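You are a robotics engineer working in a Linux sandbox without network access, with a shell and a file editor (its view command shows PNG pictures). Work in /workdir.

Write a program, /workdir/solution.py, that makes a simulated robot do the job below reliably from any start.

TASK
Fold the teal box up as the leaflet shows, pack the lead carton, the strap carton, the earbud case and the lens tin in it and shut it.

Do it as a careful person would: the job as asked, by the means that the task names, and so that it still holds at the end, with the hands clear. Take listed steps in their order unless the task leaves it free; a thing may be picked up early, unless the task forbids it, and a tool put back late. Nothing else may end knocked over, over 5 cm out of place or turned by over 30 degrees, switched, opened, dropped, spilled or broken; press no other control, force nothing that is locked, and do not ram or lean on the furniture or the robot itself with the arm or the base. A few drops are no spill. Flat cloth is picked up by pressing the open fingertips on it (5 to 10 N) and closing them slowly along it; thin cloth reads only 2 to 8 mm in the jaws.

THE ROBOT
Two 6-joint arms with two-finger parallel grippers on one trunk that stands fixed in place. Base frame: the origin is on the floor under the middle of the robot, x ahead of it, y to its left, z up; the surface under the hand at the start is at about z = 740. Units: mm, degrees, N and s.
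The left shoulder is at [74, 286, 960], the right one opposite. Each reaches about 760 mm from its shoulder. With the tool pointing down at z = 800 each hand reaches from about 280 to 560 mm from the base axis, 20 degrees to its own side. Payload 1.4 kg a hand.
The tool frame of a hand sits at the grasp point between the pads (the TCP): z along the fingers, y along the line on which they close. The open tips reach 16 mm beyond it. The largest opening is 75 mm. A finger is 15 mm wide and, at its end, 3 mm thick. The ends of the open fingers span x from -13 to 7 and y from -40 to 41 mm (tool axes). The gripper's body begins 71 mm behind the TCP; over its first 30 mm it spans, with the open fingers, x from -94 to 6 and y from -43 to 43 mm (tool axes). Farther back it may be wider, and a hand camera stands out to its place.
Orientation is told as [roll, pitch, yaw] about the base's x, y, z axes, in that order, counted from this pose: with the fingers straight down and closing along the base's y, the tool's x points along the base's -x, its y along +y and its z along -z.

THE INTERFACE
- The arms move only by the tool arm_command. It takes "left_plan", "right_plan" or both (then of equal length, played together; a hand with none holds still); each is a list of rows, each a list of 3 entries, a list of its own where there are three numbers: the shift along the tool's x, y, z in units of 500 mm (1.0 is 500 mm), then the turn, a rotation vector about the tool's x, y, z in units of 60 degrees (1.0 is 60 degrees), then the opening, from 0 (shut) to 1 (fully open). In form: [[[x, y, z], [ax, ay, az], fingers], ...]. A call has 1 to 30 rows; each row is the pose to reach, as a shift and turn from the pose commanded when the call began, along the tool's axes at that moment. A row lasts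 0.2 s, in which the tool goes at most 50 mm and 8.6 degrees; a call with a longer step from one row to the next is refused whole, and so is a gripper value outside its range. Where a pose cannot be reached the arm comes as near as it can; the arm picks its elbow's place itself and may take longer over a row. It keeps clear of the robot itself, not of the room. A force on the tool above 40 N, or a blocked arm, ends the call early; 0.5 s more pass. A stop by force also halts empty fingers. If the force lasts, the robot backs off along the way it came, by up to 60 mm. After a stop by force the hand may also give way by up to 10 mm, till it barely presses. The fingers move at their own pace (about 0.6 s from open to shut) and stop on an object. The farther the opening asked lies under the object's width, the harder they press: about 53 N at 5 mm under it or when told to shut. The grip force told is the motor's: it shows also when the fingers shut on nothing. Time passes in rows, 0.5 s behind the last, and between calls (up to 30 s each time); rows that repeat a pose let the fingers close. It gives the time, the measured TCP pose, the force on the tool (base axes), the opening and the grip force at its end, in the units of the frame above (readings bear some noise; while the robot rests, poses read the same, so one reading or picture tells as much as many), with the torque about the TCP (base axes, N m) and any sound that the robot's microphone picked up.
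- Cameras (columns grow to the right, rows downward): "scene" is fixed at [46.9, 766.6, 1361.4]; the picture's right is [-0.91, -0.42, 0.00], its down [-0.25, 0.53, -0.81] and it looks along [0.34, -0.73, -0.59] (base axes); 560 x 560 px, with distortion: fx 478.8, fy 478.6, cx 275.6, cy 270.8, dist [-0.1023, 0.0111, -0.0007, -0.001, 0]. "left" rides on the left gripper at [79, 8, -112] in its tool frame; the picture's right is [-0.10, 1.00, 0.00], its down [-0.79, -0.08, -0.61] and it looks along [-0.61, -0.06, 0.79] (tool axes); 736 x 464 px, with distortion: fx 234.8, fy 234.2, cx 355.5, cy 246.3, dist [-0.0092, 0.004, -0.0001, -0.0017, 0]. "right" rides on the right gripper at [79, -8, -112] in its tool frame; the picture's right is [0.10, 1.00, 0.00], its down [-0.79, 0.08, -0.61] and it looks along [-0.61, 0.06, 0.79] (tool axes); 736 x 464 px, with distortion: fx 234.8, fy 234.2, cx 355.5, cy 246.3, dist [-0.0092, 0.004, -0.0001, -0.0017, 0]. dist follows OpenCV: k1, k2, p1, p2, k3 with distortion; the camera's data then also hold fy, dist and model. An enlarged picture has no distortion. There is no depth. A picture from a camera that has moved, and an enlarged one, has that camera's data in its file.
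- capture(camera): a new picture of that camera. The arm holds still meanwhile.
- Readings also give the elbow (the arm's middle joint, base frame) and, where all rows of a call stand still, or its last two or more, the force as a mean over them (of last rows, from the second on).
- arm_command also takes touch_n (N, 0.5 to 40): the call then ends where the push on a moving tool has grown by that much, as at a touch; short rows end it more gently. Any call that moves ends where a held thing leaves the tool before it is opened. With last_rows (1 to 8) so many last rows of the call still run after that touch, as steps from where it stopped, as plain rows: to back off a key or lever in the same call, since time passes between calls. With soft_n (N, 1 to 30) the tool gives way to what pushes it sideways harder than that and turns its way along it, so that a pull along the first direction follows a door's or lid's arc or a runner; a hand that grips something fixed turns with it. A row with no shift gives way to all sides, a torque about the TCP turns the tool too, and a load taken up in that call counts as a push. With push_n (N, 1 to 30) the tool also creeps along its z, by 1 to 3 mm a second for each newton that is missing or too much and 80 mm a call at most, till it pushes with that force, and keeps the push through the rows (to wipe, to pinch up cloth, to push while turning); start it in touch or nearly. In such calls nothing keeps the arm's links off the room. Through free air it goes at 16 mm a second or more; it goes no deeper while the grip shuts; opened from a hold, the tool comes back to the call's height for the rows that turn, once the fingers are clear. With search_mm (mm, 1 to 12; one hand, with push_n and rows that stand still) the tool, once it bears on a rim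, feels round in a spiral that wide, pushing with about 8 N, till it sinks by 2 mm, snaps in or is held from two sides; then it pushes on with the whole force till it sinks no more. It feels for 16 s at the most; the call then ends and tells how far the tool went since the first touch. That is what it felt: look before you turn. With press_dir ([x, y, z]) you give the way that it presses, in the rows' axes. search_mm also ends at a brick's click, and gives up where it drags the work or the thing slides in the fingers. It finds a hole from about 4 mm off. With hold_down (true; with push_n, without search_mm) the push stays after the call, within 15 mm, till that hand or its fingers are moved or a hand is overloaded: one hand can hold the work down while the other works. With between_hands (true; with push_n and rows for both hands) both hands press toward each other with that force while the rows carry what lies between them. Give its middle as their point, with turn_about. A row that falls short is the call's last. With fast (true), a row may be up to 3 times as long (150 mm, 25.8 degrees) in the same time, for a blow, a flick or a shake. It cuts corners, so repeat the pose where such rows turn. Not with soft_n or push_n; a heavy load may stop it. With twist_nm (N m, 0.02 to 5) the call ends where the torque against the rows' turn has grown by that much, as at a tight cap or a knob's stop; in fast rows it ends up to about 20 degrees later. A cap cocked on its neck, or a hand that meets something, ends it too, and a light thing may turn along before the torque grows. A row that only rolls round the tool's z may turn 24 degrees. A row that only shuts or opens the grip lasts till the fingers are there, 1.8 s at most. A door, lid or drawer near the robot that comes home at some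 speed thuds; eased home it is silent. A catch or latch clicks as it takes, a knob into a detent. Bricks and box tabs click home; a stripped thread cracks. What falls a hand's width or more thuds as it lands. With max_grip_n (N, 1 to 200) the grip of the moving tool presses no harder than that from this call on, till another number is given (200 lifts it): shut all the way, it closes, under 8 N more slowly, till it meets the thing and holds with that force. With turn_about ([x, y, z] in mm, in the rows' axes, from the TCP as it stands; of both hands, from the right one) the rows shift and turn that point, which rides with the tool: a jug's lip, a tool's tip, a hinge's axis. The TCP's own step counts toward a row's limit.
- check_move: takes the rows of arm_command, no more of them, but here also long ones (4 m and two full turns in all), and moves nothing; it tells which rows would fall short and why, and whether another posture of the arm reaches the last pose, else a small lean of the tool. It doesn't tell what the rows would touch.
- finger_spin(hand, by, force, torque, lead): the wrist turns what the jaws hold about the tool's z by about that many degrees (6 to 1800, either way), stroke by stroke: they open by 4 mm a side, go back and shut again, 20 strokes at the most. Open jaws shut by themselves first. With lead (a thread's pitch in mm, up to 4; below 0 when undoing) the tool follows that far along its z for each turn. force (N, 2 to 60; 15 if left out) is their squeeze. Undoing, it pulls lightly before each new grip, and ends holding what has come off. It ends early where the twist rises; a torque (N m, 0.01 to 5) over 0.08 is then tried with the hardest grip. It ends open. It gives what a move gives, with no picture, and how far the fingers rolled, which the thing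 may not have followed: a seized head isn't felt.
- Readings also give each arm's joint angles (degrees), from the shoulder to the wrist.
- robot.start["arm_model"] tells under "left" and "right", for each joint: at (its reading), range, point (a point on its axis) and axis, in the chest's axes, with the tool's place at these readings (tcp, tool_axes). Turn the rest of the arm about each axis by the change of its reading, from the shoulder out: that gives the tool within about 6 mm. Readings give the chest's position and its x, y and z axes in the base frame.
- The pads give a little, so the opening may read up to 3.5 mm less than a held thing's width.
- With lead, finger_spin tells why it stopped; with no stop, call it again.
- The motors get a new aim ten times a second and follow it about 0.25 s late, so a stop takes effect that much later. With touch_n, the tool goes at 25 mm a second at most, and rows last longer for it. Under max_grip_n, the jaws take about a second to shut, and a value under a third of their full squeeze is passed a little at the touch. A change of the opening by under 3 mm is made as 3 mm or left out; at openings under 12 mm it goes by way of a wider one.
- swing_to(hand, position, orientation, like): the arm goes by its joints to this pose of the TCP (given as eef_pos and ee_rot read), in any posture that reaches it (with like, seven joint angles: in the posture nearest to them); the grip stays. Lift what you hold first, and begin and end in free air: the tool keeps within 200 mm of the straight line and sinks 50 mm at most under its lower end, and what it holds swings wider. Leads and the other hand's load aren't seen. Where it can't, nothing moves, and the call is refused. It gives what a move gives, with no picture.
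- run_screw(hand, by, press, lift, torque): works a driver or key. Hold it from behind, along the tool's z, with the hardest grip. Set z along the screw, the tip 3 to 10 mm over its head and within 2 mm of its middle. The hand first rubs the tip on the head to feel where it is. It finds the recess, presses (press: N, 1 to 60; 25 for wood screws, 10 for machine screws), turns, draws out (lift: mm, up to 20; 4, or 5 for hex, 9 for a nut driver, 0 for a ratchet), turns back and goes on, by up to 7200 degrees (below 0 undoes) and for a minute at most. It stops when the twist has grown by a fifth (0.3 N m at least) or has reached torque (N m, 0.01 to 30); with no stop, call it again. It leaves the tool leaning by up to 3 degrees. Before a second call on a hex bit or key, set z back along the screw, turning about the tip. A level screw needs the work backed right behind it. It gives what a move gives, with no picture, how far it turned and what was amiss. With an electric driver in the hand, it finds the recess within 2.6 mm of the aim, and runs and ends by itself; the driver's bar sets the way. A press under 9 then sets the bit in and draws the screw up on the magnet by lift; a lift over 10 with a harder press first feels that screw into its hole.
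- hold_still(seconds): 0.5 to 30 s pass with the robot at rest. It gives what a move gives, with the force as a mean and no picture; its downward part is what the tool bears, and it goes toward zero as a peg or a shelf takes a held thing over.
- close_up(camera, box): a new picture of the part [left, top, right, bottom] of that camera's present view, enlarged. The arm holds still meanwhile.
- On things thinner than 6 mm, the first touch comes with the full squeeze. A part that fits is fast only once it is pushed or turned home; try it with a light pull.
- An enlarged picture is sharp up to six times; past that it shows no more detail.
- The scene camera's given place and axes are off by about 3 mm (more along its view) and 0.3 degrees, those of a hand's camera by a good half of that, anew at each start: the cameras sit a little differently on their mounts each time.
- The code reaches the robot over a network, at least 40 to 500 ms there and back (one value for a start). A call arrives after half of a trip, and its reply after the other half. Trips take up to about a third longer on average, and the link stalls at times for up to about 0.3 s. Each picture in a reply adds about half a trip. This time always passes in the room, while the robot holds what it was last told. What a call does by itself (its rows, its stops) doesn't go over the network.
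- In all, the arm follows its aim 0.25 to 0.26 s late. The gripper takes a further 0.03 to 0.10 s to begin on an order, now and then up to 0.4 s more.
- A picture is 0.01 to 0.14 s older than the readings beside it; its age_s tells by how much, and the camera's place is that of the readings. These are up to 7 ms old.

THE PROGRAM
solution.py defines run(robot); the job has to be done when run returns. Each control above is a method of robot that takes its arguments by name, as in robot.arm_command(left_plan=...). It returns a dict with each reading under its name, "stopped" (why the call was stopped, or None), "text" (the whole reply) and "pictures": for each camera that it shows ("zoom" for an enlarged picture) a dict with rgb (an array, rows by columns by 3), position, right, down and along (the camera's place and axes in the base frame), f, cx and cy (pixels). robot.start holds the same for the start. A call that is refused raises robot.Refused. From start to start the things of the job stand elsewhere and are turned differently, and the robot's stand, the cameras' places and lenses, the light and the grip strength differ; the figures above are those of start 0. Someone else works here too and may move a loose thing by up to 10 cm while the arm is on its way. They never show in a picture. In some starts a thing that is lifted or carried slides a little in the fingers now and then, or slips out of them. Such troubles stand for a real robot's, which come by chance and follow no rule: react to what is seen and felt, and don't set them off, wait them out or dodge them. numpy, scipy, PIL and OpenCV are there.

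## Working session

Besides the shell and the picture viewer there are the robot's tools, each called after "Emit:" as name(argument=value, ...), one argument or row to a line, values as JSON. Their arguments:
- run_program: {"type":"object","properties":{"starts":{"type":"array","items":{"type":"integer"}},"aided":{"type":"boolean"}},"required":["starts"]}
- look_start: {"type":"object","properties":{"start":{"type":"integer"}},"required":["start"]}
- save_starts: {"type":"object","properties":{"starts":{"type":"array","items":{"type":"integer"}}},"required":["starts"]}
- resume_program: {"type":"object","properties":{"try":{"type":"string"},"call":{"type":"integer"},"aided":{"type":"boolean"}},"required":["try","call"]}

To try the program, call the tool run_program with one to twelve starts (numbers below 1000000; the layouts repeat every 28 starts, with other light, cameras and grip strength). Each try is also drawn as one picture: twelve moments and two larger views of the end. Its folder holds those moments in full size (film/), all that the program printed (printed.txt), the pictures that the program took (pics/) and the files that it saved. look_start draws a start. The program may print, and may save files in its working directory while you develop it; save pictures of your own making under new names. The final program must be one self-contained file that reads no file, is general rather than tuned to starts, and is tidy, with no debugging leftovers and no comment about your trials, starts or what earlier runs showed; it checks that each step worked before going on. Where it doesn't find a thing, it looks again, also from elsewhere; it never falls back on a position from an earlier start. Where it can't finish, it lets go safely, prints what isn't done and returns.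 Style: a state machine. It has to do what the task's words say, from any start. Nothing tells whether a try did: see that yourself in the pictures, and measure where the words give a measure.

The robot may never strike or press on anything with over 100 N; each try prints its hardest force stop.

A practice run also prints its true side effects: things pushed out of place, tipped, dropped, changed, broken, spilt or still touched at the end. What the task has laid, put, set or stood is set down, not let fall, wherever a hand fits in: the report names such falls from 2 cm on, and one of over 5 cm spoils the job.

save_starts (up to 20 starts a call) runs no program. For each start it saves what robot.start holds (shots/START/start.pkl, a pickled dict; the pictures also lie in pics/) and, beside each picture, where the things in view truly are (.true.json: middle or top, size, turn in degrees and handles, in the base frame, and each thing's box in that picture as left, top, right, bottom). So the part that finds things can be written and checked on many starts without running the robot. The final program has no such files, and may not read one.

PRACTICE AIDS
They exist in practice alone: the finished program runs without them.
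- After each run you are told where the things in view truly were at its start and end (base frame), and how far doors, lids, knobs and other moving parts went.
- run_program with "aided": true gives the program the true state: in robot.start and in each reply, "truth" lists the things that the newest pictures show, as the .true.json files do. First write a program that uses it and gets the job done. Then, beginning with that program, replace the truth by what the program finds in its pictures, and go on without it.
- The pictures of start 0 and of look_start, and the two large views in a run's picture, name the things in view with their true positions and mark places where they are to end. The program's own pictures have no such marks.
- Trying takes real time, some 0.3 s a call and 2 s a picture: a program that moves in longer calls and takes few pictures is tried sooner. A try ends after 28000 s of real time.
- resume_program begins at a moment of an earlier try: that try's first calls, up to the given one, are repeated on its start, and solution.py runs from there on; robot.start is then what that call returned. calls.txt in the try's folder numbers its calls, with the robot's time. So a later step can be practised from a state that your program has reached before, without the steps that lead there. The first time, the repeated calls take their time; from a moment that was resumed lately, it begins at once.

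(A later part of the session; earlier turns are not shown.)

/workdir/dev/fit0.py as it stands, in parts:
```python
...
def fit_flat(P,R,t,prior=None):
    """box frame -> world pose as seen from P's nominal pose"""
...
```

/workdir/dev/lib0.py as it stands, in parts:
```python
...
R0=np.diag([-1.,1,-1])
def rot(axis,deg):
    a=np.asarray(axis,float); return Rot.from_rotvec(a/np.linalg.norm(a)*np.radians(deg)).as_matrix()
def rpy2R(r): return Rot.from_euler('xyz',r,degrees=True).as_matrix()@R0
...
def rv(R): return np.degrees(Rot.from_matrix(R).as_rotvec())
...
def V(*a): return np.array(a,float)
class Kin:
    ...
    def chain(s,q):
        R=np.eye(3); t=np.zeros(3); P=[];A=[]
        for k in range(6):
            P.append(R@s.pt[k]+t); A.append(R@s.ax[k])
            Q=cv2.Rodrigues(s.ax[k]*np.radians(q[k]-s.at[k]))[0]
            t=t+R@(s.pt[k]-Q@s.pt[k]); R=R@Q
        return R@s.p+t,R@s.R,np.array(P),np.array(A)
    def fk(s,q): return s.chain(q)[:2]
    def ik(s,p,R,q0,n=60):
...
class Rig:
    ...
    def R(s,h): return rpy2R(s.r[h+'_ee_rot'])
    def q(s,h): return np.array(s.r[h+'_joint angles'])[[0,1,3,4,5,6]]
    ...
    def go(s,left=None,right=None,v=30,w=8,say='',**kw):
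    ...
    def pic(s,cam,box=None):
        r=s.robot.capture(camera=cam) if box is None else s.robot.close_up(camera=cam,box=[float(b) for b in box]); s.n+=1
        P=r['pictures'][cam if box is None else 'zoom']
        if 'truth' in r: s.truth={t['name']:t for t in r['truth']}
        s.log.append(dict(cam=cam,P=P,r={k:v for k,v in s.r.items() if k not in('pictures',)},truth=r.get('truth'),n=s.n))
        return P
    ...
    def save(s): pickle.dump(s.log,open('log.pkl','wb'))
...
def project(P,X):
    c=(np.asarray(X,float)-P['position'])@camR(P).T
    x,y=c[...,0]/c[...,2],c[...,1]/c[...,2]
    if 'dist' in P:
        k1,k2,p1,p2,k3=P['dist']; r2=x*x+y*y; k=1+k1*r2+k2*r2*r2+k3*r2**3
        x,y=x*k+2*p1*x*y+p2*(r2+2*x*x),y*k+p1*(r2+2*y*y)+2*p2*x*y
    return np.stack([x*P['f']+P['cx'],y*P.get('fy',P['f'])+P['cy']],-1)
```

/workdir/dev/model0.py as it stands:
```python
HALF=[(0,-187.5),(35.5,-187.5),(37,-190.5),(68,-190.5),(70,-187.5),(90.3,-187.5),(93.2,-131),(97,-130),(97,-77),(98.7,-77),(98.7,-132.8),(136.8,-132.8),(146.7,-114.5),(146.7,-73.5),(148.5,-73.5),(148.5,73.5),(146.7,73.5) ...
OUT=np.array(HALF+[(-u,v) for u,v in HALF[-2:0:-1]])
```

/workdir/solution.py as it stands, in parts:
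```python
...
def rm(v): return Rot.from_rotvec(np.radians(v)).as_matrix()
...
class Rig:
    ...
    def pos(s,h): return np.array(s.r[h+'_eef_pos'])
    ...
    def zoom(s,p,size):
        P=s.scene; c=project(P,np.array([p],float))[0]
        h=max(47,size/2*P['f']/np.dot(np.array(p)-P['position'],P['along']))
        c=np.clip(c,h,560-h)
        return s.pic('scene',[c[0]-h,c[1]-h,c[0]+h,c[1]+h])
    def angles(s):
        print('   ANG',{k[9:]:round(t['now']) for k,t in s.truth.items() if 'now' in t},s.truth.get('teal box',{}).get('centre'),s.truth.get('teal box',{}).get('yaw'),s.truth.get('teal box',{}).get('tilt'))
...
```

Emit:
run_program(
  starts=[12],
)

```text
start 12: the program ran to its end; ended at 12 s after 9 calls; force stops 0; side effects: none; picture: runs/005_start12/film.png
truly, at the start (base frame, mm): teal box middle [436.0, 150.0, 741.0], turned -14.0 degrees; lead carton middle [489.0, -225.0, 750.0], turned -101.0 degrees; teal box inside top [436.0, 152.0, 743.0], turned -14.0 degrees; strap carton middle [325.0, -96.0, 748.0], turned -114.0 degrees; earbud case middle [497.0, -125.0, 750.0], turned -131.0 degrees; lens tin middle [342.0, -189.0, 749.0], turned -72.0 degrees; teal box left front ear middle [291.0, 81.0, 741.0], turned to -0.0 degrees (shut 90.0, open 0.0); teal box left side middle [317.0, 181.0, 741.0], turned to 0.0 degrees (shut 90.0, open 0.0); teal box front wall middle [410.0, 50.0, 741.0], turned to -0.0 degrees (shut 90.0, open 0.0); teal box wall top middle [403.0, 21.0, 741.0], turned to -0.0 degrees (shut 90.0, open 0.0); teal box inner wall middle [395.0, -7.0, 741.0], turned to -0.0 degrees (shut 90.0, open 0.0); teal box left back ear middle [342.0, 280.0, 741.0], turned to 0.0 degrees (shut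 90.0, open 0.0); teal box back wall middle [462.0, 250.0, 741.0], turned to -0.0 degrees (shut 90.0, open 0.0); teal box right front ear middle [529.0, 20.0, 741.0], turned to -0.0 degrees (shut 90.0, open 0.0); teal box right side middle [555.0, 119.0, 741.0], turned to 0.0 degrees (shut 90.0, open 0.0); teal box left lid wing middle [378.0, 376.0, 741.0], turned to 0.0 degrees (shut 90.0, open 0.0)
truly, at the end (base frame, mm): teal box middle [436.0, 150.0, 741.0], turned -14.0 degrees; lead carton middle [489.0, -225.0, 750.0], turned -101.0 degrees; teal box inside top [436.0, 152.0, 743.0], turned -14.0 degrees; strap carton middle [325.0, -96.0, 748.0], turned -114.0 degrees; earbud case middle [497.0, -125.0, 750.0], turned -131.0 degrees; lens tin middle [342.0, -189.0, 749.0], turned -72.0 degrees; teal box left back ear middle [342.0, 280.0, 741.0], turned to 0.0 degrees (shut 90.0, open 0.0); teal box left side middle [317.0, 181.0, 741.0], turned to 0.0 degrees (shut 90.0, open 0.0); teal box back wall middle [462.0, 250.0, 741.0], turned to -0.0 degrees (shut 90.0, open 0.0); teal box left lid wing middle [378.0, 376.0, 741.0], turned to 0.0 degrees (shut 90.0, open 0.0); teal box lid middle [486.0, 345.0, 741.0], turned to 0.0 degrees (shut 90.0, open 0.0); teal box left front ear middle [291.0, 81.0, 741.0], turned to -0.0 degrees (shut 90.0, open 0.0); teal box front wall middle [410.0, 50.0, 741.0], turned to -0.0 degrees (shut 90.0, open 0.0); yellow lead middle [387.0, -435.0, 742.0]; teal box right back ear middle [581.0, 219.0, 741.0], turned to 0.0 degrees (shut 90.0, open 0.0); teal box wall top middle [403.0, 21.0, 741.0], turned to -0.0 degrees (shut 90.0, open 0.0)
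truly, parts that move: teal box left front ear turns from 90 (shut) to 0 (open) degrees: -0 at the start, -0 to -0 on the way, -0 at the end; teal box left side turns from 90 (shut) to 0 (open) degrees: 0 at the start, 0 to 0 on the way, 0 at the end; teal box front wall turns from 90 (shut) to 0 (open) degrees: -0 at the start, -0 to -0 on the way, -0 at the end; teal box wall top turns from 90 (shut) to 0 (open) degrees: -0 at the start, -0 to -0 on the way, -0 at the end; teal box inner wall turns from 90 (shut) to 0 (open) degrees: -0 at the start, -0 to -0 on the way, -0 at the end; teal box left back ear turns from 90 (shut) to 0 (open) degrees: 0 at the start, 0 to 0 on the way, 0 at the end; teal box back wall turns from 90 (shut) to 0 (open) degrees: -0 at the start, -0 to -0 on the way, -0 at the end; teal box right front ear turns from 90 (shut) to 0 (open) degrees: -0 at the start, -0 to -0 on the way, -0 at the end
[1]  l at [335.1 249.8 976.2] off [ 5.1 -0.2 -3.8] [ 0.5 -0.1  1.3] F [ 2.9 -0.5  0.8] gap 75.0 q [ 9 11 93 76 90 10] 
[1]  r at [ 301.3 -298.1  999.5] off [ 1.3  1.9 -0.5] [-0.2  1.1 -0.7] F [3.5 0.3 2. ] gap 75.0 q [ 0  4 96 81 90  1] 
[2]  l at [369.7 243.3 956.5] off [-100.3   13.3   56.5] [-29.1 -36.9  52.2] F [-4.7  1.9 -1. ] gap 75.0 q [14 30 76 86 97 -2] ['left hand out of reach, approached as far as the arm can: row 4 (row 4: joint 4 at its end (1 is at the shoulder); short by 13.0 mm and 7.0 degrees)']
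[4]  l at [371.4 244.1 957.4] off [-98.6  14.1  57.4] [-29.2 -37.   51.7] F [-3.9  2.1 -1.6] gap 0.0 q [14 30 75 86 98 -2] 
[6]  l at [365.2 241.3 954.7] off [-104.8   11.3   54.7] [-27.7 -33.8  50.7] F [ 2.9 -1.5  0. ] gap 0.0 q [ 8 22 84 86 99 80] 
[8]  l at [365.3 241.5 954.7] off [-104.7   11.5   54.7] [-27.5 -34.   50.8] F [ 2.3 -0.9  0.5] gap 74.8 q [ 8 22 84 86 99 80]
```

```bash
cd /workdir; cat > dev/e2.py <<'E'
def run(robot):
    G=Rig(robot); G.scene=P=robot.start['pictures']['scene']
    G.go(left=[(V(380,260,900),R0)],right=[(V(300,-200,1000),R0)])
    G.go(right=[(V(330,-50,900),rpy2R([0,-50,70]))]*5)
    P=G.pic('right')
    d=V(380,260,0)-P['position']; a=np.degrees(np.arctan2(d[1],d[0]))
    for yaw,gs in ((a-90,(1,0)),(a-180,(0,1))):
        for g in gs:
            G.go(left=[(V(380,260,900),rpy2R([0,0,yaw]),g)]*6); c=project(P,V(380,260,940)); G.pic('right',[c[0]-90,c[1]-57,c[0]+90,c[1]+57])
    G.save()
E
cat dev/lib0.py dev/e2.py > solution.py
```

```text
(no output)
```

Emit:
run_program(
  starts=[9],
)

```text
start 9: the program ran to its end; ended at 17 s after 11 calls; force stops 0; side effects: none; picture: runs/006_start9/film.png
truly, at the start (base frame, mm): teal box middle [458.0, 20.0, 742.0], turned 14.0 degrees; lead carton middle [567.0, -281.0, 750.0], turned 11.0 degrees; teal box inside top [458.0, 22.0, 743.0], turned 14.0 degrees; strap carton middle [431.0, -235.0, 748.0], turned -114.0 degrees; earbud case middle [673.0, -199.0, 750.0], turned 43.0 degrees; lens tin middle [368.0, -323.0, 749.0], turned -74.0 degrees; teal box left back ear middle [314.0, 90.0, 742.0], turned to -0.0 degrees (shut 90.0, open 0.0); teal box left side middle [339.0, -10.0, 742.0], turned to -0.0 degrees (shut 90.0, open 0.0);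 teal box left lid wing middle [300.0, 191.0, 741.0], turned to 0.0 degrees (shut 90.0, open 0.0); teal box left front ear middle [364.0, -109.0, 742.0], turned to -0.0 degrees (shut 90.0, open 0.0); teal box back wall middle [433.0, 120.0, 742.0], turned to -0.1 degrees (shut 90.0, open 0.0); teal box lid middle [410.0, 215.0, 741.0], turned to 0.1 degrees (shut 90.0, open 0.0); teal box inner wall middle [497.0, -138.0, 742.0], turned to 0.0 degrees (shut 90.0, open 0.0); teal box wall top middle [490.0, -109.0, 742.0], turned to -0.0 degrees (shut 90.0, open 0.0); teal box front wall middle [483.0, -80.0, 742.0], turned to 0.0 degrees (shut 90.0, open 0.0); teal box lid flap middle [387.0, 306.0, 741.0], turned to -0.0 degrees (shut 90.0, open 0.0)
truly, at the end (base frame, mm): teal box middle [458.0, 20.0, 742.0], turned 14.0 degrees; lead carton middle [567.0, -281.0, 750.0], turned 11.0 degrees; teal box inside top [458.0, 22.0, 743.0], turned 14.0 degrees; strap carton middle [431.0, -235.0, 748.0], turned -114.0 degrees; earbud case middle [673.0, -199.0, 750.0], turned 43.0 degrees; lens tin middle [368.0, -323.0, 749.0], turned -74.0 degrees; teal box lid flap middle [387.0, 306.0, 741.0], turned to -0.0 degrees (shut 90.0, open 0.0); teal box lid middle [410.0, 215.0, 741.0], turned to 0.1 degrees (shut 90.0, open 0.0); teal box left side middle [339.0, -10.0, 742.0], turned to -0.0 degrees (shut 90.0, open 0.0); teal box left front ear middle [364.0, -109.0, 742.0], turned to -0.0 degrees (shut 90.0, open 0.0); teal box left lid wing middle [300.0, 191.0, 741.0], turned to 0.0 degrees (shut 90.0, open 0.0); teal box right lid wing middle [518.0, 246.0, 741.0], turned to -0.0 degrees (shut 90.0, open 0.0); teal box back wall middle [433.0, 120.0, 742.0],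 turned to -0.1 degrees (shut 90.0, open 0.0); teal box left back ear middle [314.0, 90.0, 742.0], turned to -0.0 degrees (shut 90.0, open 0.0); teal box front wall middle [483.0, -80.0, 742.0], turned to 0.0 degrees (shut 90.0, open 0.0); teal box wall top middle [490.0, -109.0, 742.0], turned to -0.0 degrees (shut 90.0, open 0.0)
truly, parts that move: teal box left back ear turns from 90 (shut) to 0 (open) degrees: -0 at the start, -0 to -0 on the way, -0 at the end; teal box left side turns from 90 (shut) to 0 (open) degrees: -0 at the start, -0 to -0 on the way, -0 at the end; teal box left lid wing turns from 90 (shut) to 0 (open) degrees: 0 at the start, 0 to 0 on the way, 0 at the end; teal box left front ear turns from 90 (shut) to 0 (open) degrees: -0 at the start, -0 to -0 on the way, -0 at the end; teal box back wall turns from 90 (shut) to 0 (open) degrees: -0.1 at the start, -0.1 to -0.1 on the way, -0.1 at the end; teal box lid turns from 90 (shut) to 0 (open) degrees: 0.1 at the start, 0.1 to 0.1 on the way, 0.1 at the end; teal box inner wall turns from 90 (shut) to 0 (open) degrees: 0 at the start, 0 to 0 on the way, 0 at the end; teal box wall top turns from 90 (shut) to 0 (open) degrees: -0 at the start, -0 to -0 on the way, -0 at the end
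[1]  l at [374.7 261.9 901.9] off [-5.3  1.9  1.9] [0.8 0.5 0.7] F [-3.3  0.4 -2.1] gap 75.0 q [ 6 22 96 62 91  7] 
[1]  r at [ 298.5 -200.6  997.1] off [-1.5 -0.6 -2.9] [0.4 0.5 0.5] F [-0.6 -0.4 -2.4] gap 75.0 q [19  6 94 80 89 19] 
[2]  r at [334.2 -52.1 906.1] off [ 4.2 -2.1  6.1] [-0.  -0.1 -1.1] F [ 0.  -0.3  1. ] gap 75.0 q [ 33  -1 135   3  63 -25] 
[4]  l at [376.  263.6 902.1] off [-4.   3.6  2.1] [0.6 0.3 0.9] F [-2.5  0.8 -0.4] gap 75.0 q [ 7 22 96 62 91 -3] 
[6]  l at [376.2 263.7 902.1] off [-3.8  3.7  2.1] [0.5 0.2 0.5] F [-2.8  1.5  0.2] gap 0.0 q [ 7 22 96 62 91 -3] 
[8]  l at [380.7 262.7 896.6] off [ 0.7  2.7 -3.4] [0.8 0.8 0.6] F [ 3.4 -0.2 -0.1] gap 0.0 q [ 15  15 107  59  90 -86] 
[10]  l at [380.6 262.5 896.6] off [ 0.6  2.5 -3.4] [0.7 0.9 0.6] F [ 1.2 -0.5  0.6] gap 75.0 q [ 15  15 107  59  90 -86]
```

```bash
cd /workdir; cat > dev/t4.py <<'E'
import sys,json; sys.path.insert(0,'dev')
from lib0 import *
L=pickle.load(open('runs/006_start9/log.pkl','rb'))
ims=[]
for k,l in enumerate(L[1:]):
    P=l['P']; p=V(*l['r']['left_eef_pos']); R=rpy2R(l['r']['left_ee_rot'])
    a=R[:,0] if k<2 else R[:,1]
    S=4; U,W=np.meshgrid(np.arange(-110,70,1/S),np.arange(-110,40,1/S))
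    X=p+U[...,None]*a+W[...,None]*R[:,2]
    px=project(P,X).astype(np.float32); im=cv2.remap(P['rgb'][...,::-1],px[...,0],px[...,1],cv2.INTER_CUBIC)
    im=np.clip((im/255.)**.55*255,0,255).astype(np.uint8)
    for x in range(0,180,10):
        for y in range(0,150,10): cv2.circle(im,(x*S,y*S),1,(0,0,255),-1)
    cv2.circle(im,(110*S,110*S),4,(0,255,0),-1); ims.append(im)
cv2.imwrite('tmp/a.png',np.vstack([np.hstack(ims[:2]),np.hstack(ims[2:])]))
E
python3 dev/t4.py
```

```text
(no output)
```

View /workdir/tmp/a.png

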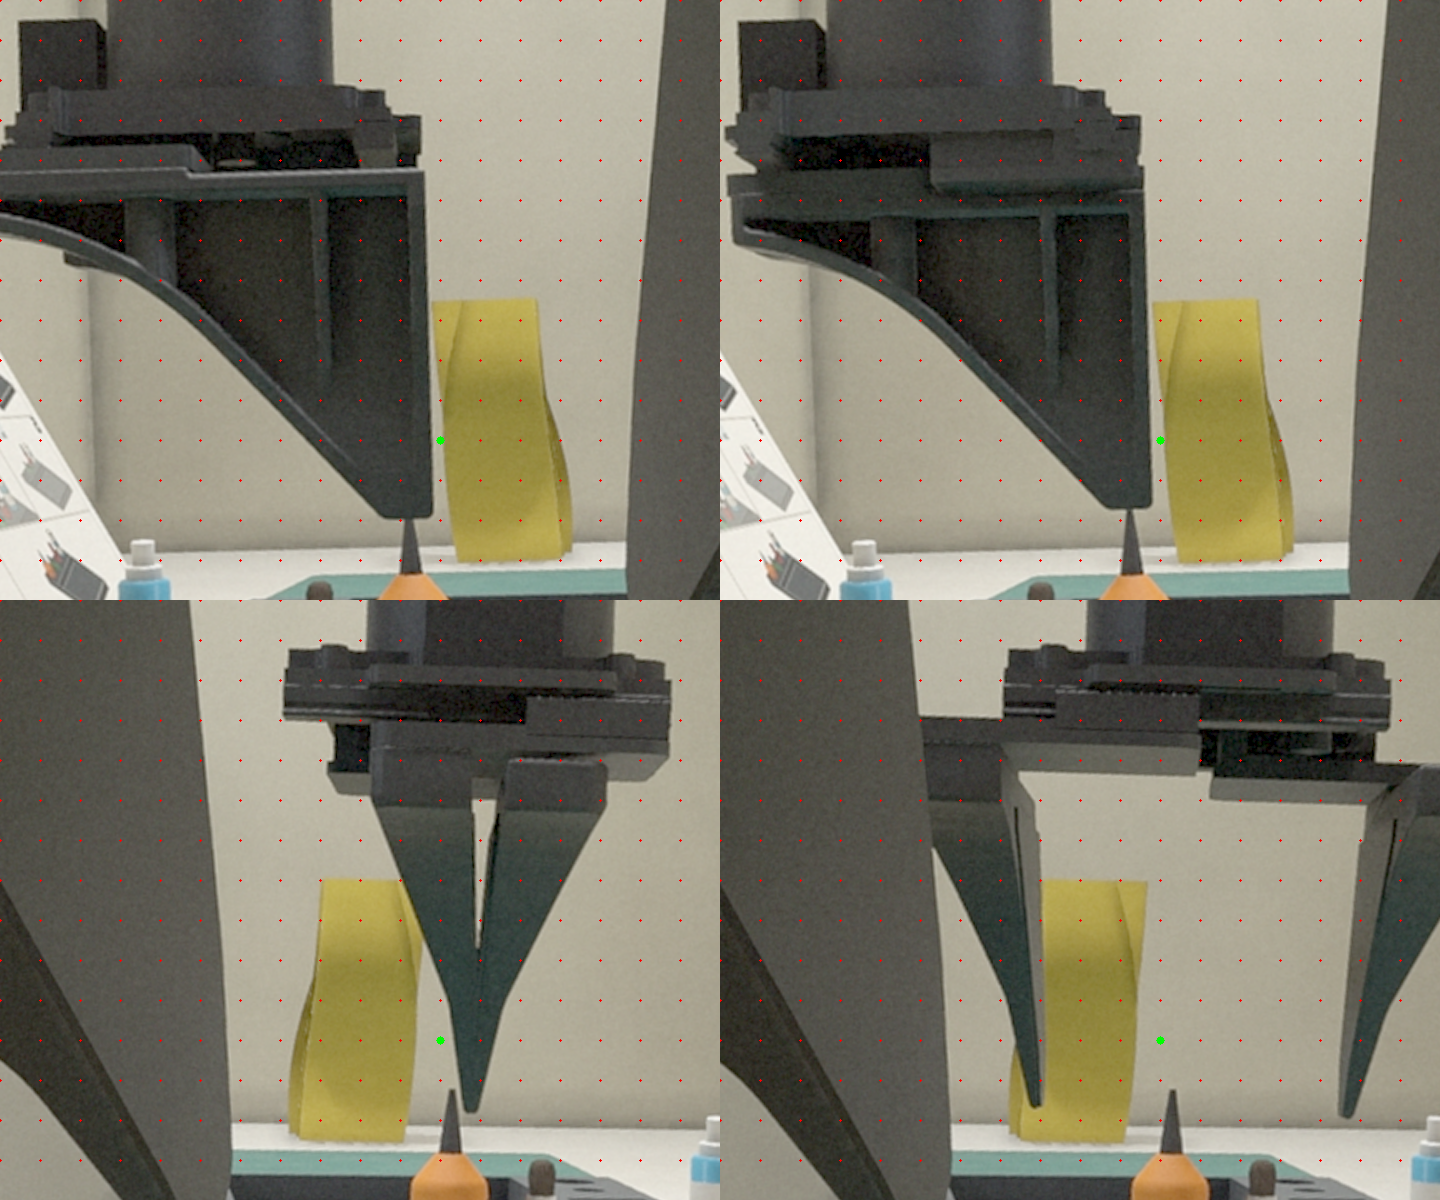

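```bash
cd /workdir; cat > dev/e3.py <<'E'
import io,contextlib
def run(robot):
    G=Rig(robot); G.scene=P=robot.start['pictures']['scene']
    rng=np.random.default_rng(0); D=[]
    with contextlib.redirect_stdout(io.StringIO()):
      for h,yaw,home in(('left',-40,V(300,300,1000)),('right',40,V(300,-300,1000))):
        K=Kin(robot.start['arm_model'][h])
        G.go(**{h:[(V(420,20,860),rpy2R([0,-15,yaw]))]*3})
        q0,_=K.ik(*G.cmd[h][:2],G.q(h)); q=q0.copy()
        for i in range(36):
            if i%3==0: q2=q0+rng.uniform(-1,1,6)*V(6,5,5,10,14,20)
            elif i%3==1: q2=q+rng.uniform(-1,1,6)*V(1,1,1,3,3,3)
            else: q2=q
            p,R=K.fk(q2); G.go(**{h:[(p,R)]},v=15,w=4)
            D.append(dict(h=h,qc=q2,dq=q2-q,q=G.q(h),r={k:v for k,v in G.r.items() if k!='pictures'})); q=q2
            if i%3==2: G.pic(h)
        G.go(**{h:[(home,R0)]})
    G.save(); pickle.dump(D,open('D.pkl','wb'))
E
cat dev/lib0.py dev/e3.py > solution.py
```

```text
(no output)
```

Emit:
run_program(
  starts=[9],
)

```text
start 9: the program ran to its end; ended at 97 s after 100 calls; force stops 0; side effects: none; picture: runs/007_start9/film.png
truly, at the start (base frame, mm): teal box middle [458.0, 20.0, 742.0], turned 14.0 degrees; lead carton middle [567.0, -281.0, 750.0], turned 11.0 degrees; teal box inside top [458.0, 22.0, 743.0], turned 14.0 degrees; strap carton middle [431.0, -235.0, 748.0], turned -114.0 degrees; earbud case middle [673.0, -199.0, 750.0], turned 43.0 degrees; lens tin middle [368.0, -323.0, 749.0], turned -74.0 degrees; teal box left back ear middle [314.0, 90.0, 742.0], turned to -0.0 degrees (shut 90.0, open 0.0); teal box left side middle [339.0, -10.0, 742.0], turned to -0.0 degrees (shut 90.0, open 0.0); teal box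 left lid wing middle [300.0, 191.0, 741.0], turned to 0.0 degrees (shut 90.0, open 0.0); teal box left front ear middle [364.0, -109.0, 742.0], turned to -0.0 degrees (shut 90.0, open 0.0); teal box back wall middle [433.0, 120.0, 742.0], turned to -0.1 degrees (shut 90.0, open 0.0); teal box lid middle [410.0, 215.0, 741.0], turned to 0.1 degrees (shut 90.0, open 0.0); teal box inner wall middle [497.0, -138.0, 742.0], turned to 0.0 degrees (shut 90.0, open 0.0); teal box wall top middle [490.0, -109.0, 742.0], turned to -0.0 degrees (shut 90.0, open 0.0); teal box front wall middle [483.0, -80.0, 742.0], turned to 0.0 degrees (shut 90.0, open 0.0); teal box lid flap middle [387.0, 306.0, 741.0], turned to -0.0 degrees (shut 90.0, open 0.0)
truly, at the end (base frame, mm): teal box middle [458.0, 20.0, 742.0], turned 14.0 degrees; lead carton middle [567.0, -281.0, 750.0], turned 11.0 degrees; teal box inside top [458.0, 22.0, 743.0], turned 14.0 degrees; strap carton middle [431.0, -235.0, 748.0], turned -114.0 degrees; earbud case middle [673.0, -199.0, 750.0], turned 43.0 degrees; lens tin middle [368.0, -323.0, 749.0], turned -74.0 degrees; teal box lid flap middle [387.0, 306.0, 741.0], turned to -0.0 degrees (shut 90.0, open 0.0); teal box left lid wing middle [300.0, 191.0, 741.0], turned to 0.0 degrees (shut 90.0, open 0.0); teal box lid middle [410.0, 215.0, 741.0], turned to 0.1 degrees (shut 90.0, open 0.0); teal box left front ear middle [364.0, -109.0, 742.0], turned to -0.0 degrees (shut 90.0, open 0.0); teal box left back ear middle [314.0, 90.0, 742.0], turned to -0.0 degrees (shut 90.0, open 0.0); teal box back wall middle [433.0, 120.0, 742.0], turned to -0.1 degrees (shut 90.0, open 0.0); teal box right lid wing middle [518.0, 246.0, 741.0], turned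 to -0.0 degrees (shut 90.0, open 0.0); teal box inner wall middle [497.0, -138.0, 742.0], turned to 0.0 degrees (shut 90.0, open 0.0); teal box wall top middle [490.0, -109.0, 742.0], turned to -0.0 degrees (shut 90.0, open 0.0); yellow lead middle [437.0, -535.0, 742.0]
truly, parts that move: teal box left back ear turns from 90 (shut) to 0 (open) degrees: -0 at the start, -0 to -0 on the way, -0 at the end; teal box left side turns from 90 (shut) to 0 (open) degrees: -0 at the start, -0 to -0 on the way, -0 at the end; teal box left lid wing turns from 90 (shut) to 0 (open) degrees: 0 at the start, 0 to 0 on the way, 0 at the end; teal box left front ear turns from 90 (shut) to 0 (open) degrees: -0 at the start, -0 to -0 on the way, -0 at the end; teal box back wall turns from 90 (shut) to 0 (open) degrees: -0.1 at the start, -0.1 to -0.1 on the way, -0.1 at the end; teal box lid turns from 90 (shut) to 0 (open) degrees: 0.1 at the start, 0.1 to 0.1 on the way, 0.1 at the end; teal box inner wall turns from 90 (shut) to 0 (open) degrees: 0 at the start, 0 to 0 on the way, 0 at the end; teal box wall top turns from 90 (shut) to 0 (open) degrees: -0 at the start, -0 to -0 on the way, -0 at the end
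```

```bash
cd /workdir; cat > dev/t5.py <<'E'
import sys,json; sys.path.insert(0,'dev')
from lib0 import *
exec(open('dev/model0.py').read());exec(open('dev/fit0.py').read())
D=pickle.load(open('runs/007_start9/D.pkl','rb')); L=pickle.load(open('runs/007_start9/log.pkl','rb'))
S=pickle.load(open('shots/9/start.pkl','rb'))
E=[];TT=[]
for i,d in enumerate(D):
    h=d['h']; K=Kin(S['arm_model'][h]); p,R,P,A=K.chain(d['q'])
    J=np.vstack([np.cross(A,p-P).T/1000,A.T]); tau=J.T@np.r_[d['r'][h+'_wrist_force'],d['r'][h+'_wrist_torque']]
    E.append(d['qc']-d['q']); TT.append(tau)
    if i<18: print(h[0],'dq',d['dq'],'lag',d['qc']-d['q'],'tau',np.round(tau*10))
E=np.array(E);TT=np.array(TT)
for sl in(slice(0,36),slice(36,72)):
  for j in range(6):
    k=np.polyfit(E[sl,j],TT[sl,j],1); dq=np.array([d['dq'][j] for d in D[sl]]); e=E[sl,j]; big=np.abs(dq)>3; i=np.where(big)[0]; i=i[i%3==0]
    print(j,'Nm/rad',round(k[0]*57.3,1),'off',round(k[1],2),'lag+',e[i][dq[i]>0].mean().round(2),'lag-',e[i][dq[i]<0].mean().round(2),'max',np.abs(e[2::3]).max().round(2))
c=V(458,20,743); B=rot([0,0,1],14)
Mp={'left':V(79,8,-112),'right':V(79,-8,-112)}
for l,d in zip(L,D[2::3]):
    P=l['P']; h=l['cam']; K=Kin(S['arm_model'][h])
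    R,t,n,e=fit_flat(P,B,c)
    C=B@R.T; p=V(*l['r'][h+'_eef_pos']); Rt=rpy2R(l['r'][h+'_ee_rot']); pt=C@(p-t)+c
    print(h[0],'dp',pt-p,'dR',rv(C),'q',d['q'].round(),'lag',d['qc']-d['q'],'mount',Rt.T@(P['position']-p))
E
python3 dev/t5.py
```

```text
l dq [ 1.6 -2.3 -4.6 -9.7  8.8 16.5] lag [ 0.3 -1.3 -1.2 -0.9  1.1  1. ] tau [-1.  6.  6.  4. -0. -1.]
l dq [ 0.2  0.5  0.1  2.6  1.9 -3. ] lag [ 0.3 -0.8 -0.9  0.8  1.  -0.7] tau [-7.  9. 10.  4.  2.  0.]
l dq [0. 0. 0. 0. 0. 0.] lag [ 0.3 -0.8 -0.9  0.6  0.9 -0.5] tau [-4.  8.  9.  5.  1. -0.]
l dq [  2.4  -2.8   6.8   0.6  -0.5 -11.9] lag [ 0.3 -1.6  0.6  0.8  0.3 -1.1] tau [  1.  -4. -14. -11.  -1.   0.]
l dq [-0.4 -0.2 -0.9 -2.3  1.   0.9] lag [-0.  -1.7 -0.4 -0.8  0.8  0.2] tau [-1.  3. -4. -5. -0. -0.]
l dq [0. 0. 0. 0. 0. 0.] lag [-0.  -1.6 -0.4 -0.7  0.7  0.2] tau [-2.  5. -1. -3.  0. -0.]
l dq [-2.5  3.7  3.6 18.4 -6.   3.5] lag [-0.2  1.   0.8  0.6 -0.7  0.7] tau [ 3. -3. -1.  0. -0.  0.]
l dq [ 0.4 -0.2 -0.7  1.3  0.2 -1.1] lag [ 0.   0.7  0.1  0.5 -0.3 -0.5] tau [-2.  2.  6.  4.  1. -0.]
l dq [0. 0. 0. 0. 0. 0.] lag [ 0.   0.7  0.1  0.4 -0.3 -0.5] tau [ 0. -1.  3.  3. -0.  0.]
l dq [ -1.9   5.3   0.1 -13.8  -3.3 -12. ] lag [-0.5  1.4  0.2 -0.6 -0.9 -0.9] tau [ 2. -7. -3.  2. -0.  1.]
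l dq [ 0.2 -0.3 -0.2  2.3 -1.6  0.7] lag [-0.3  1.1 -0.   0.9 -1.   0.2] tau [-1. -2.  1.  2.  1. -0.]
l dq [0. 0. 0. 0. 0. 0.] lag [-0.3  1.1 -0.   0.6 -0.8  0.2] tau [-0. -3.  1.  2.  0. -0.]
l dq [ -5.   -0.2  -1.3  -4.7  10.2 -11.3] lag [-0.4  0.8 -0.6 -0.9  1.  -0.9] tau [ 2.  6. 12.  9. -1.  1.]
l dq [-0.3 -0.7 -0.1  1.8 -1.6 -2.7] lag [-0.3  0.1 -0.7  0.8 -0.5 -0.8] tau [-1.  8. 10.  6. -0.  1.]
l dq [0. 0. 0. 0. 0. 0.] lag [-0.3  0.1 -0.7  0.6 -0.3 -0.4] tau [-4.  6. 10.  6.  1.  1.]
l dq [  4.2  -5.6  -6.9   5.  -14.6  27.2] lag [ 0.3 -1.8 -0.6 -0.1 -0.9  1. ] tau [-4.  3. -0. -2.  2. -1.]
l dq [-0.6  0.9 -0.3 -2.4  0.8  2.6] lag [-0.1 -0.9 -0.9 -0.9 -0.   0.6] tau [-2.  9.  9.  5.  1. -1.]
l dq [0. 0. 0. 0. 0. 0.] lag [-0.1 -0.9 -0.9 -0.6 -0.   0.5] tau [-4.  6.  3. -0.  2. -1.]
0 Nm/rad -12.8 off -0.06 lag+ 0.35 lag- -0.37 max 0.39
1 Nm/rad -10.5 off 0.09 lag+ 1.19 lag- -1.6 max 1.71
2 Nm/rad -37.3 off -0.07 lag+ 0.65 lag- -1.01 max 1.05
3 Nm/rad 0.2 off 0.02 lag+ 0.59 lag- -0.85 max 0.73
4 Nm/rad -3.6 off 0.02 lag+ 0.99 lag- -0.95 max 0.91
5 Nm/rad -3.2 off -0.01 lag+ 0.96 lag- -0.95 max 0.65
0 Nm/rad -39.0 off -0.02 lag+ 0.27 lag- -0.26 max 0.38
1 Nm/rad 10.6 off 0.16 lag+ 1.34 lag- -1.88 max 1.49
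2 Nm/rad -81.5 off -0.26 lag+ 1.16 lag- -0.9 max 0.9
3 Nm/rad 23.8 off -0.09 lag+ 0.74 lag- -1.3 max 0.87
4 Nm/rad -1.3 off -0.01 lag+ 1.11 lag- -1.08 max 0.85
5 Nm/rad -1.2 off 0.01 lag+ 1.29 lag- -0.9 max 0.74
l dp [-0.7  5.9 -1.6] dR [-1.3  0.4 -0.6] q [39. 39. 73. 40. 99. 12.] lag [ 0.3 -0.8 -0.9  0.6  0.9 -0.5] mount [  77.8    8.4 -112.3]
l dp [-1.7  4.  -2.5] dR [-1.2  0.2 -0.5] q [ 42.  37.  78.  40. 100.   0.] lag [-0.  -1.6 -0.4 -0.7  0.7  0.2] mount [  77.9    9.  -112.7]
l dp [-1.   1.7 -2. ] dR [-1.5 -0.3 -0. ] q [40. 38. 81. 59. 95.  3.] lag [ 0.   0.7  0.1  0.4 -0.3 -0.5] mount [  77.9    8.6 -112.9]
l dp [-0.2  2.  -0.8] dR [-1.3 -0.  -0.2] q [38. 43. 81. 47. 91. -9.] lag [-0.3  1.1 -0.   0.6 -0.8  0.2] mount [  78.1    8.8 -112.8]
l dp [-0.7  1.2 -1.6] dR [-1.5 -0.1 -0.3] q [ 33.  43.  80.  44.  99. -22.] lag [-0.3  0.1 -0.7  0.6 -0.3 -0.4] mount [  78.2    9.  -112.3]
l dp [-1.1  4.8 -1.1] dR [-1.3  0.1 -0.6] q [36. 39. 73. 48. 85.  7.] lag [-0.1 -0.9 -0.9 -0.6 -0.   0.5] mount [  78.     8.5 -112.5]
l dp [-0.6  4.1 -0.8] dR [-1.3  0.  -0.1] q [38. 44. 77. 47. 93. 19.] lag [ 0.3  1.1  0.6 -0.4  0.4  0.4] mount [  77.6    8.3 -112.8]
l dp [ 0.6  2.4 -1.6] dR [-1.3 -0.2  0.3] q [38. 44. 78. 58. 81.  9.] lag [ 0.2 -0.1 -0.4  0.4  0.4  0.7] mount [  78.     8.2 -113. ]
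l dp [ 1.   2.1 -0.7] dR [-1.5  0.   0.2] q [ 34.  45.  80.  55.  88. -10.] lag [-0.   1.1  0.4 -0.5  0.2  0.3] mount [  78.1    8.4 -112.8]
l dp [-1.2  2.3 -2.2] dR [-1.5  0.  -0.3] q [ 33.  44.  79.  37.  97. -24.] lag [-0.  -1.4 -0.1 -0.7  0.7 -0.4] mount [  78.1    9.2 -112.4]
l dp [ 0.7  4.2 -1.8] dR [-1.3  0.1  0. ] q [ 36.  41.  81.  49.  84. -12.] lag [ 0.4 -1.7 -0.3 -0.6 -0.3  0.2] mount [  78.1    8.6 -112.9]
l dp [-0.3  4.4 -1.5] dR [-1.3  0.3 -0.3] q [ 42.  41.  76.  47. 100.   1.] lag [ 0.2 -0.1 -1.1  0.2  0.8 -0.4] mount [  78.2    8.6 -112.4]
r dp [-3.3 -1.1  1.1] dR [ 0.1 -1.3  2.6] q [40. 50. 61. 60. 87. 15.] lag [-0.4  0.8 -0.9  0.3 -0.5  0.6] mount [  77.6   -7.5 -112.2]
r dp [-1.9 -4.1 -0.7] dR [-0.1 -1.6  2.2] q [47. 45. 69. 44. 86.  0.] lag [ 0.1 -1.1  0.4 -0.8 -0.7  0.4] mount [  77.8   -8.5 -111.6]
r dp [-0.7 -1.5  1. ] dR [ 0.6 -0.8  2.2] q [ 47.  46.  65.  65.  87. -10.] lag [ 0.2  1.1 -0.6  0.2  0.8  0.7] mount [  78.    -8.3 -112.1]
r dp [-4.  -1.  -0.3] dR [-0.1 -1.   2.5] q [ 46.  46.  63.  57.  95. -11.] lag [-0.3 -1.  -0.8 -0.1 -0.5 -0.4] mount [  77.6   -8.5 -112.1]
r dp [-2.1 -3.5 -0.8] dR [ 0.3 -1.7  2. ] q [43. 44. 69. 53. 78. 11.] lag [ 0.3 -1.4  0.5 -0.9  0.1 -0.7] mount [  77.2   -7.9 -112.4]
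r dp [-3.6 -2.   1.3] dR [-0.1 -1.4  2.4] q [42. 47. 70. 45. 89. 11.] lag [-0.4  1.  -0.4  0.4 -0.8 -0.7] mount [  77.5   -7.7 -111.6]
r dp [-3.2  0.   0.2] dR [ 0.1 -0.4  2.4] q [ 46.  46.  70.  58. 101. -15.] lag [-0.2 -0.8  0.5  0.6  0.7 -0.3] mount [  77.4   -8.4 -112.3]
r dp [-3.7 -1.6  0.2] dR [-0.2 -1.1  2.5] q [43. 46. 67. 54. 91. 16.] lag [-0.3 -1.3 -0.1  0.3 -0.5  0.4] mount [  77.4   -7.1 -112.3]
r dp [-2.9 -0.8  1.5] dR [ 0.1 -0.6  2.3] q [38. 51. 68. 54. 98.  5.] lag [-0.2  1.4 -0.8  0.6  0.2 -0.6] mount [  77.9   -7.9 -112.3]
r dp [-2.3 -2.4 -0.5] dR [-0.1 -0.7  2.1] q [ 48.  51.  66.  51. 102. -16.] lag [ 0.4 -0.4 -0.  -0.4  0.8 -0.4] mount [  77.4   -8.5 -112.4]
r dp [-2.5 -3.3 -0.1] dR [-0.1 -1.2  2.3] q [ 40.  48.  66.  46.  89. -16.] lag [ 0.1 -1.1 -0.7 -0.   0.3  0.4] mount [  77.7   -8.1 -111.8]
r dp [-0.6 -1.7 -0.2] dR [ 0.4 -0.8  2.2] q [46. 48. 71. 63. 90. 13.] lag [ 0.3 -1.5  0.2  0.7 -0.6  0.6] mount [  77.5   -7.9 -112.5]
```

```bash
cd /workdir; cat > dev/lib1.py <<'E'
LAG=V(.33,1.35,.85,.75,.85,.8)
def ori(yaw,pitch=0,roll=0): return rpy2R([roll,pitch,yaw])
HS=('left','right')
class Dev(Rig):
    def __init__(s,robot):
        s.robot=robot; s.r=robot.start; s.log=[]; s.states={}
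        if STATE: s.__dict__.update(pickle.loads(STATE))
        else:
            s.n=0; s.K={h:Kin(robot.start['arm_model'][h]) for h in HS}
            s.cmd={h:[s.pos(h),s.R(h),1.] for h in HS}
            s.qd={h:s.q(h) for h in HS}; s.fs={h:np.zeros(6) for h in HS}
            s.C={h:(np.eye(3),np.zeros(3)) for h in HS}
            s.scene={k:v for k,v in robot.start['pictures']['scene'].items() if k!='rgb'}
            s.truth={t['name']:t for t in robot.start['truth']}; s.setbox()
        s.K={h:(k if isinstance(k,Kin) else s.mkkin(k)) for h,k in s.K.items()}
    def mkkin(s,d): k=Kin.__new__(Kin); k.__dict__.update(d); return k
    def mark(s,name=''):
        d={k:getattr(s,k) for k in('n','cmd','qd','fs','C','scene','truth','B','c')}; d['K']={h:k.__dict__ for h,k in s.K.items()}
        open(f'state_{s.n}.pkl','wb').write(pickle.dumps(d)); print('MARK',name,s.n)
    def setbox(s):
        b=s.truth['teal box']; s.B=rot([0,0,1],b['yaw']); s.c=V(*b['centre'][:2],740)
    def cal(s,h):
        P=s.pic(h); c=s.c+V(0,0,2.7); R,t,n,e=fit_flat(P,s.C[h][0]@s.B,s.C[h][0]@c+s.C[h][1])
        C=R@s.B.T; s.C[h]=(C,t-C@c); print('   cal',h,n,round(e,2),t-c,rv(C))
    def tipof(s,h,p,R):
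        C,t=s.C[h]; return s.B.T@(C.T@(p-t)+C.T@R[:,2]*16-s.c),s.B.T@C.T@R
    def tip(s,h): return s.tipof(h,s.pos(h),s.R(h))
    def want(s,h): return s.tipof(h,*s.K[h].fk(s.qd[h]))
    def mv(s,left=None,right=None,v=20,w=6,say='',**kw):
        W={}
        for h,way in(('left',left),('right',right)):
            if not way: continue
            p,R=s.want(h); g=s.cmd[h][2]*75; out=[]; C,t=s.C[h]; q=s.qd[h]; f=s.fs[h]; bad=0
            for wp in way:
                p2=p if wp[0] is None else np.asarray(wp[0],float); R2=R if len(wp)<2 or wp[1] is None else wp[1]; g2=g if len(wp)<3 or wp[2] is None else wp[2]
                d=rv(R2@R.T); n=max(1,int(np.ceil(max(np.linalg.norm(p2-p)/v,np.linalg.norm(d)/w)-1e-3)))
                for k in range(1,n+1):
                    Rw=C@s.B@rm(d*k/n)@R; pw=C@(s.c+s.B@(p+(p2-p)*k/n))+t-16*Rw[:,2]
                    q2,e=s.K[h].ik(pw,Rw,q); bad=max(bad,e); f=np.clip(f+(q2-q)/.25,-1,1); q=q2
                    out.append((*s.K[h].fk(np.clip(q+LAG*f,s.K[h].rng[:,0]+.3,s.K[h].rng[:,1]-.3)),(g+(g2-g)*k/n)/75))
                p,R,g=p2,R2,g2
            if bad>2: print('   IK bad',h,round(bad))
            s.qd[h]=q; s.fs[h]=f; W[h]=out
        import io,contextlib
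        b=io.StringIO()
        with contextlib.redirect_stdout(b): s.go(**W,v=45,w=8.4,**kw)
        extra=[l for l in s.r['text'].split('\n') if not l.startswith(('clock','left_','right_','chest')) and 'joints allow' not in l]
        for h in W:
            p,R=s.tip(h); p0,Rw=s.want(h)
            print(f'[{s.n}] {say} {h[0]} tip',p,'err',p-p0,rv(R@Rw.T),'F',s.B.T@np.array(s.r[h+'_wrist_force']),'gap',s.r[h+'_finger_gap'],'q',np.round(s.q(h)).astype(int),extra or '')
            if s.r['stopped'] or any('out of reach' in x for x in extra): s.qd[h]=s.q(h); s.fs[h]=np.zeros(6); s.cmd[h][:2]=s.pos(h),s.R(h)
    def see(s,p=(0,0,20),size=330):
        s.zoom(s.c+s.B@V(*p),size); s.angles()
    def home(s,h,p,R=R0):
        s.mv(**{h:[(s.B.T@(V(*p)-s.c),s.B.T@R)]},v=30)
E
cat > dev/mk.py <<'E'
import sys,glob
st=None
if len(sys.argv)>2:
    st=open(glob.glob(f'runs/{int(sys.argv[2]):03d}_*/state_{sys.argv[3]}.pkl')[0],'rb').read()
src=''.join(open(f'dev/{f}.py').read() for f in('lib0','model0','fit0','lib1'))+f'STATE={st!r}\n'+open(f'dev/{sys.argv[1]}.py').read()
open('solution.py','w').write(src)
E
cat > dev/sheet.py <<'E'
import sys,glob,cv2,numpy as np
d=glob.glob(f'runs/{int(sys.argv[1]):03d}_*')[0]
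kind=sys.argv[2] if len(sys.argv)>2 else 'zoom'
fs=sorted(f for f in glob.glob(d+'/pics/*.png') if any(k in f.split('/')[-1] for k in kind.split(',')) and not f.split('/')[-1].startswith('000'))
if len(sys.argv)>3: fs=eval('fs['+sys.argv[3]+']') if ':' in sys.argv[3] else [fs[int(i)] for i in sys.argv[3].split(',')]
H=int(sys.argv[4]) if len(sys.argv)>4 else 380
ims=[]
for f in fs:
    im=cv2.imread(f); im=cv2.resize(im,(int(im.shape[1]*H/im.shape[0]),H),interpolation=cv2.INTER_AREA); im=((im/255.)**.8*255).astype(np.uint8)
    cv2.putText(im,f.split('/')[-1][:-4],(4,16),0,.55,(0,255,255),2); ims.append(im)
rows=[[]]
for im in ims:
    if sum(i.shape[1] for i in rows[-1])+im.shape[1]>1560: rows.append([])
    rows[-1].append(im)
rows=[np.hstack(r) for r in rows]; W=max(r.shape[1] for r in rows)
cv2.imwrite('tmp/a.png',np.vstack([np.pad(r,((0,0),(0,W-r.shape[1]),(0,0))) for r in rows]))
E
cat > dev/e4.py <<'E'
def run(robot):
    G=Dev(robot)
    G.home('right',(300,-300,950))
    R=ori(-90,-15)
    G.mv(left=[(V(-122,0,70),R,75)]); G.cal('left')
    G.mv(left=[(V(-122,0,15),R)]); G.cal('left'); G.mark()
    R=rot([0,1,0],-2)@R
    G.mv(left=[(V(-122,0,1),R)],v=4); G.see()
    G.mv(left=[(V(-122,0,-8),R)],v=4); G.pic('left')
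    for g in(65,58,50,40,25,10,0):
        G.mv(left=[(None,None,g)]*2); G.pic('left'); G.angles()
    G.see()
E
python3 dev/mk.py e4
```

```text
(no output)
```

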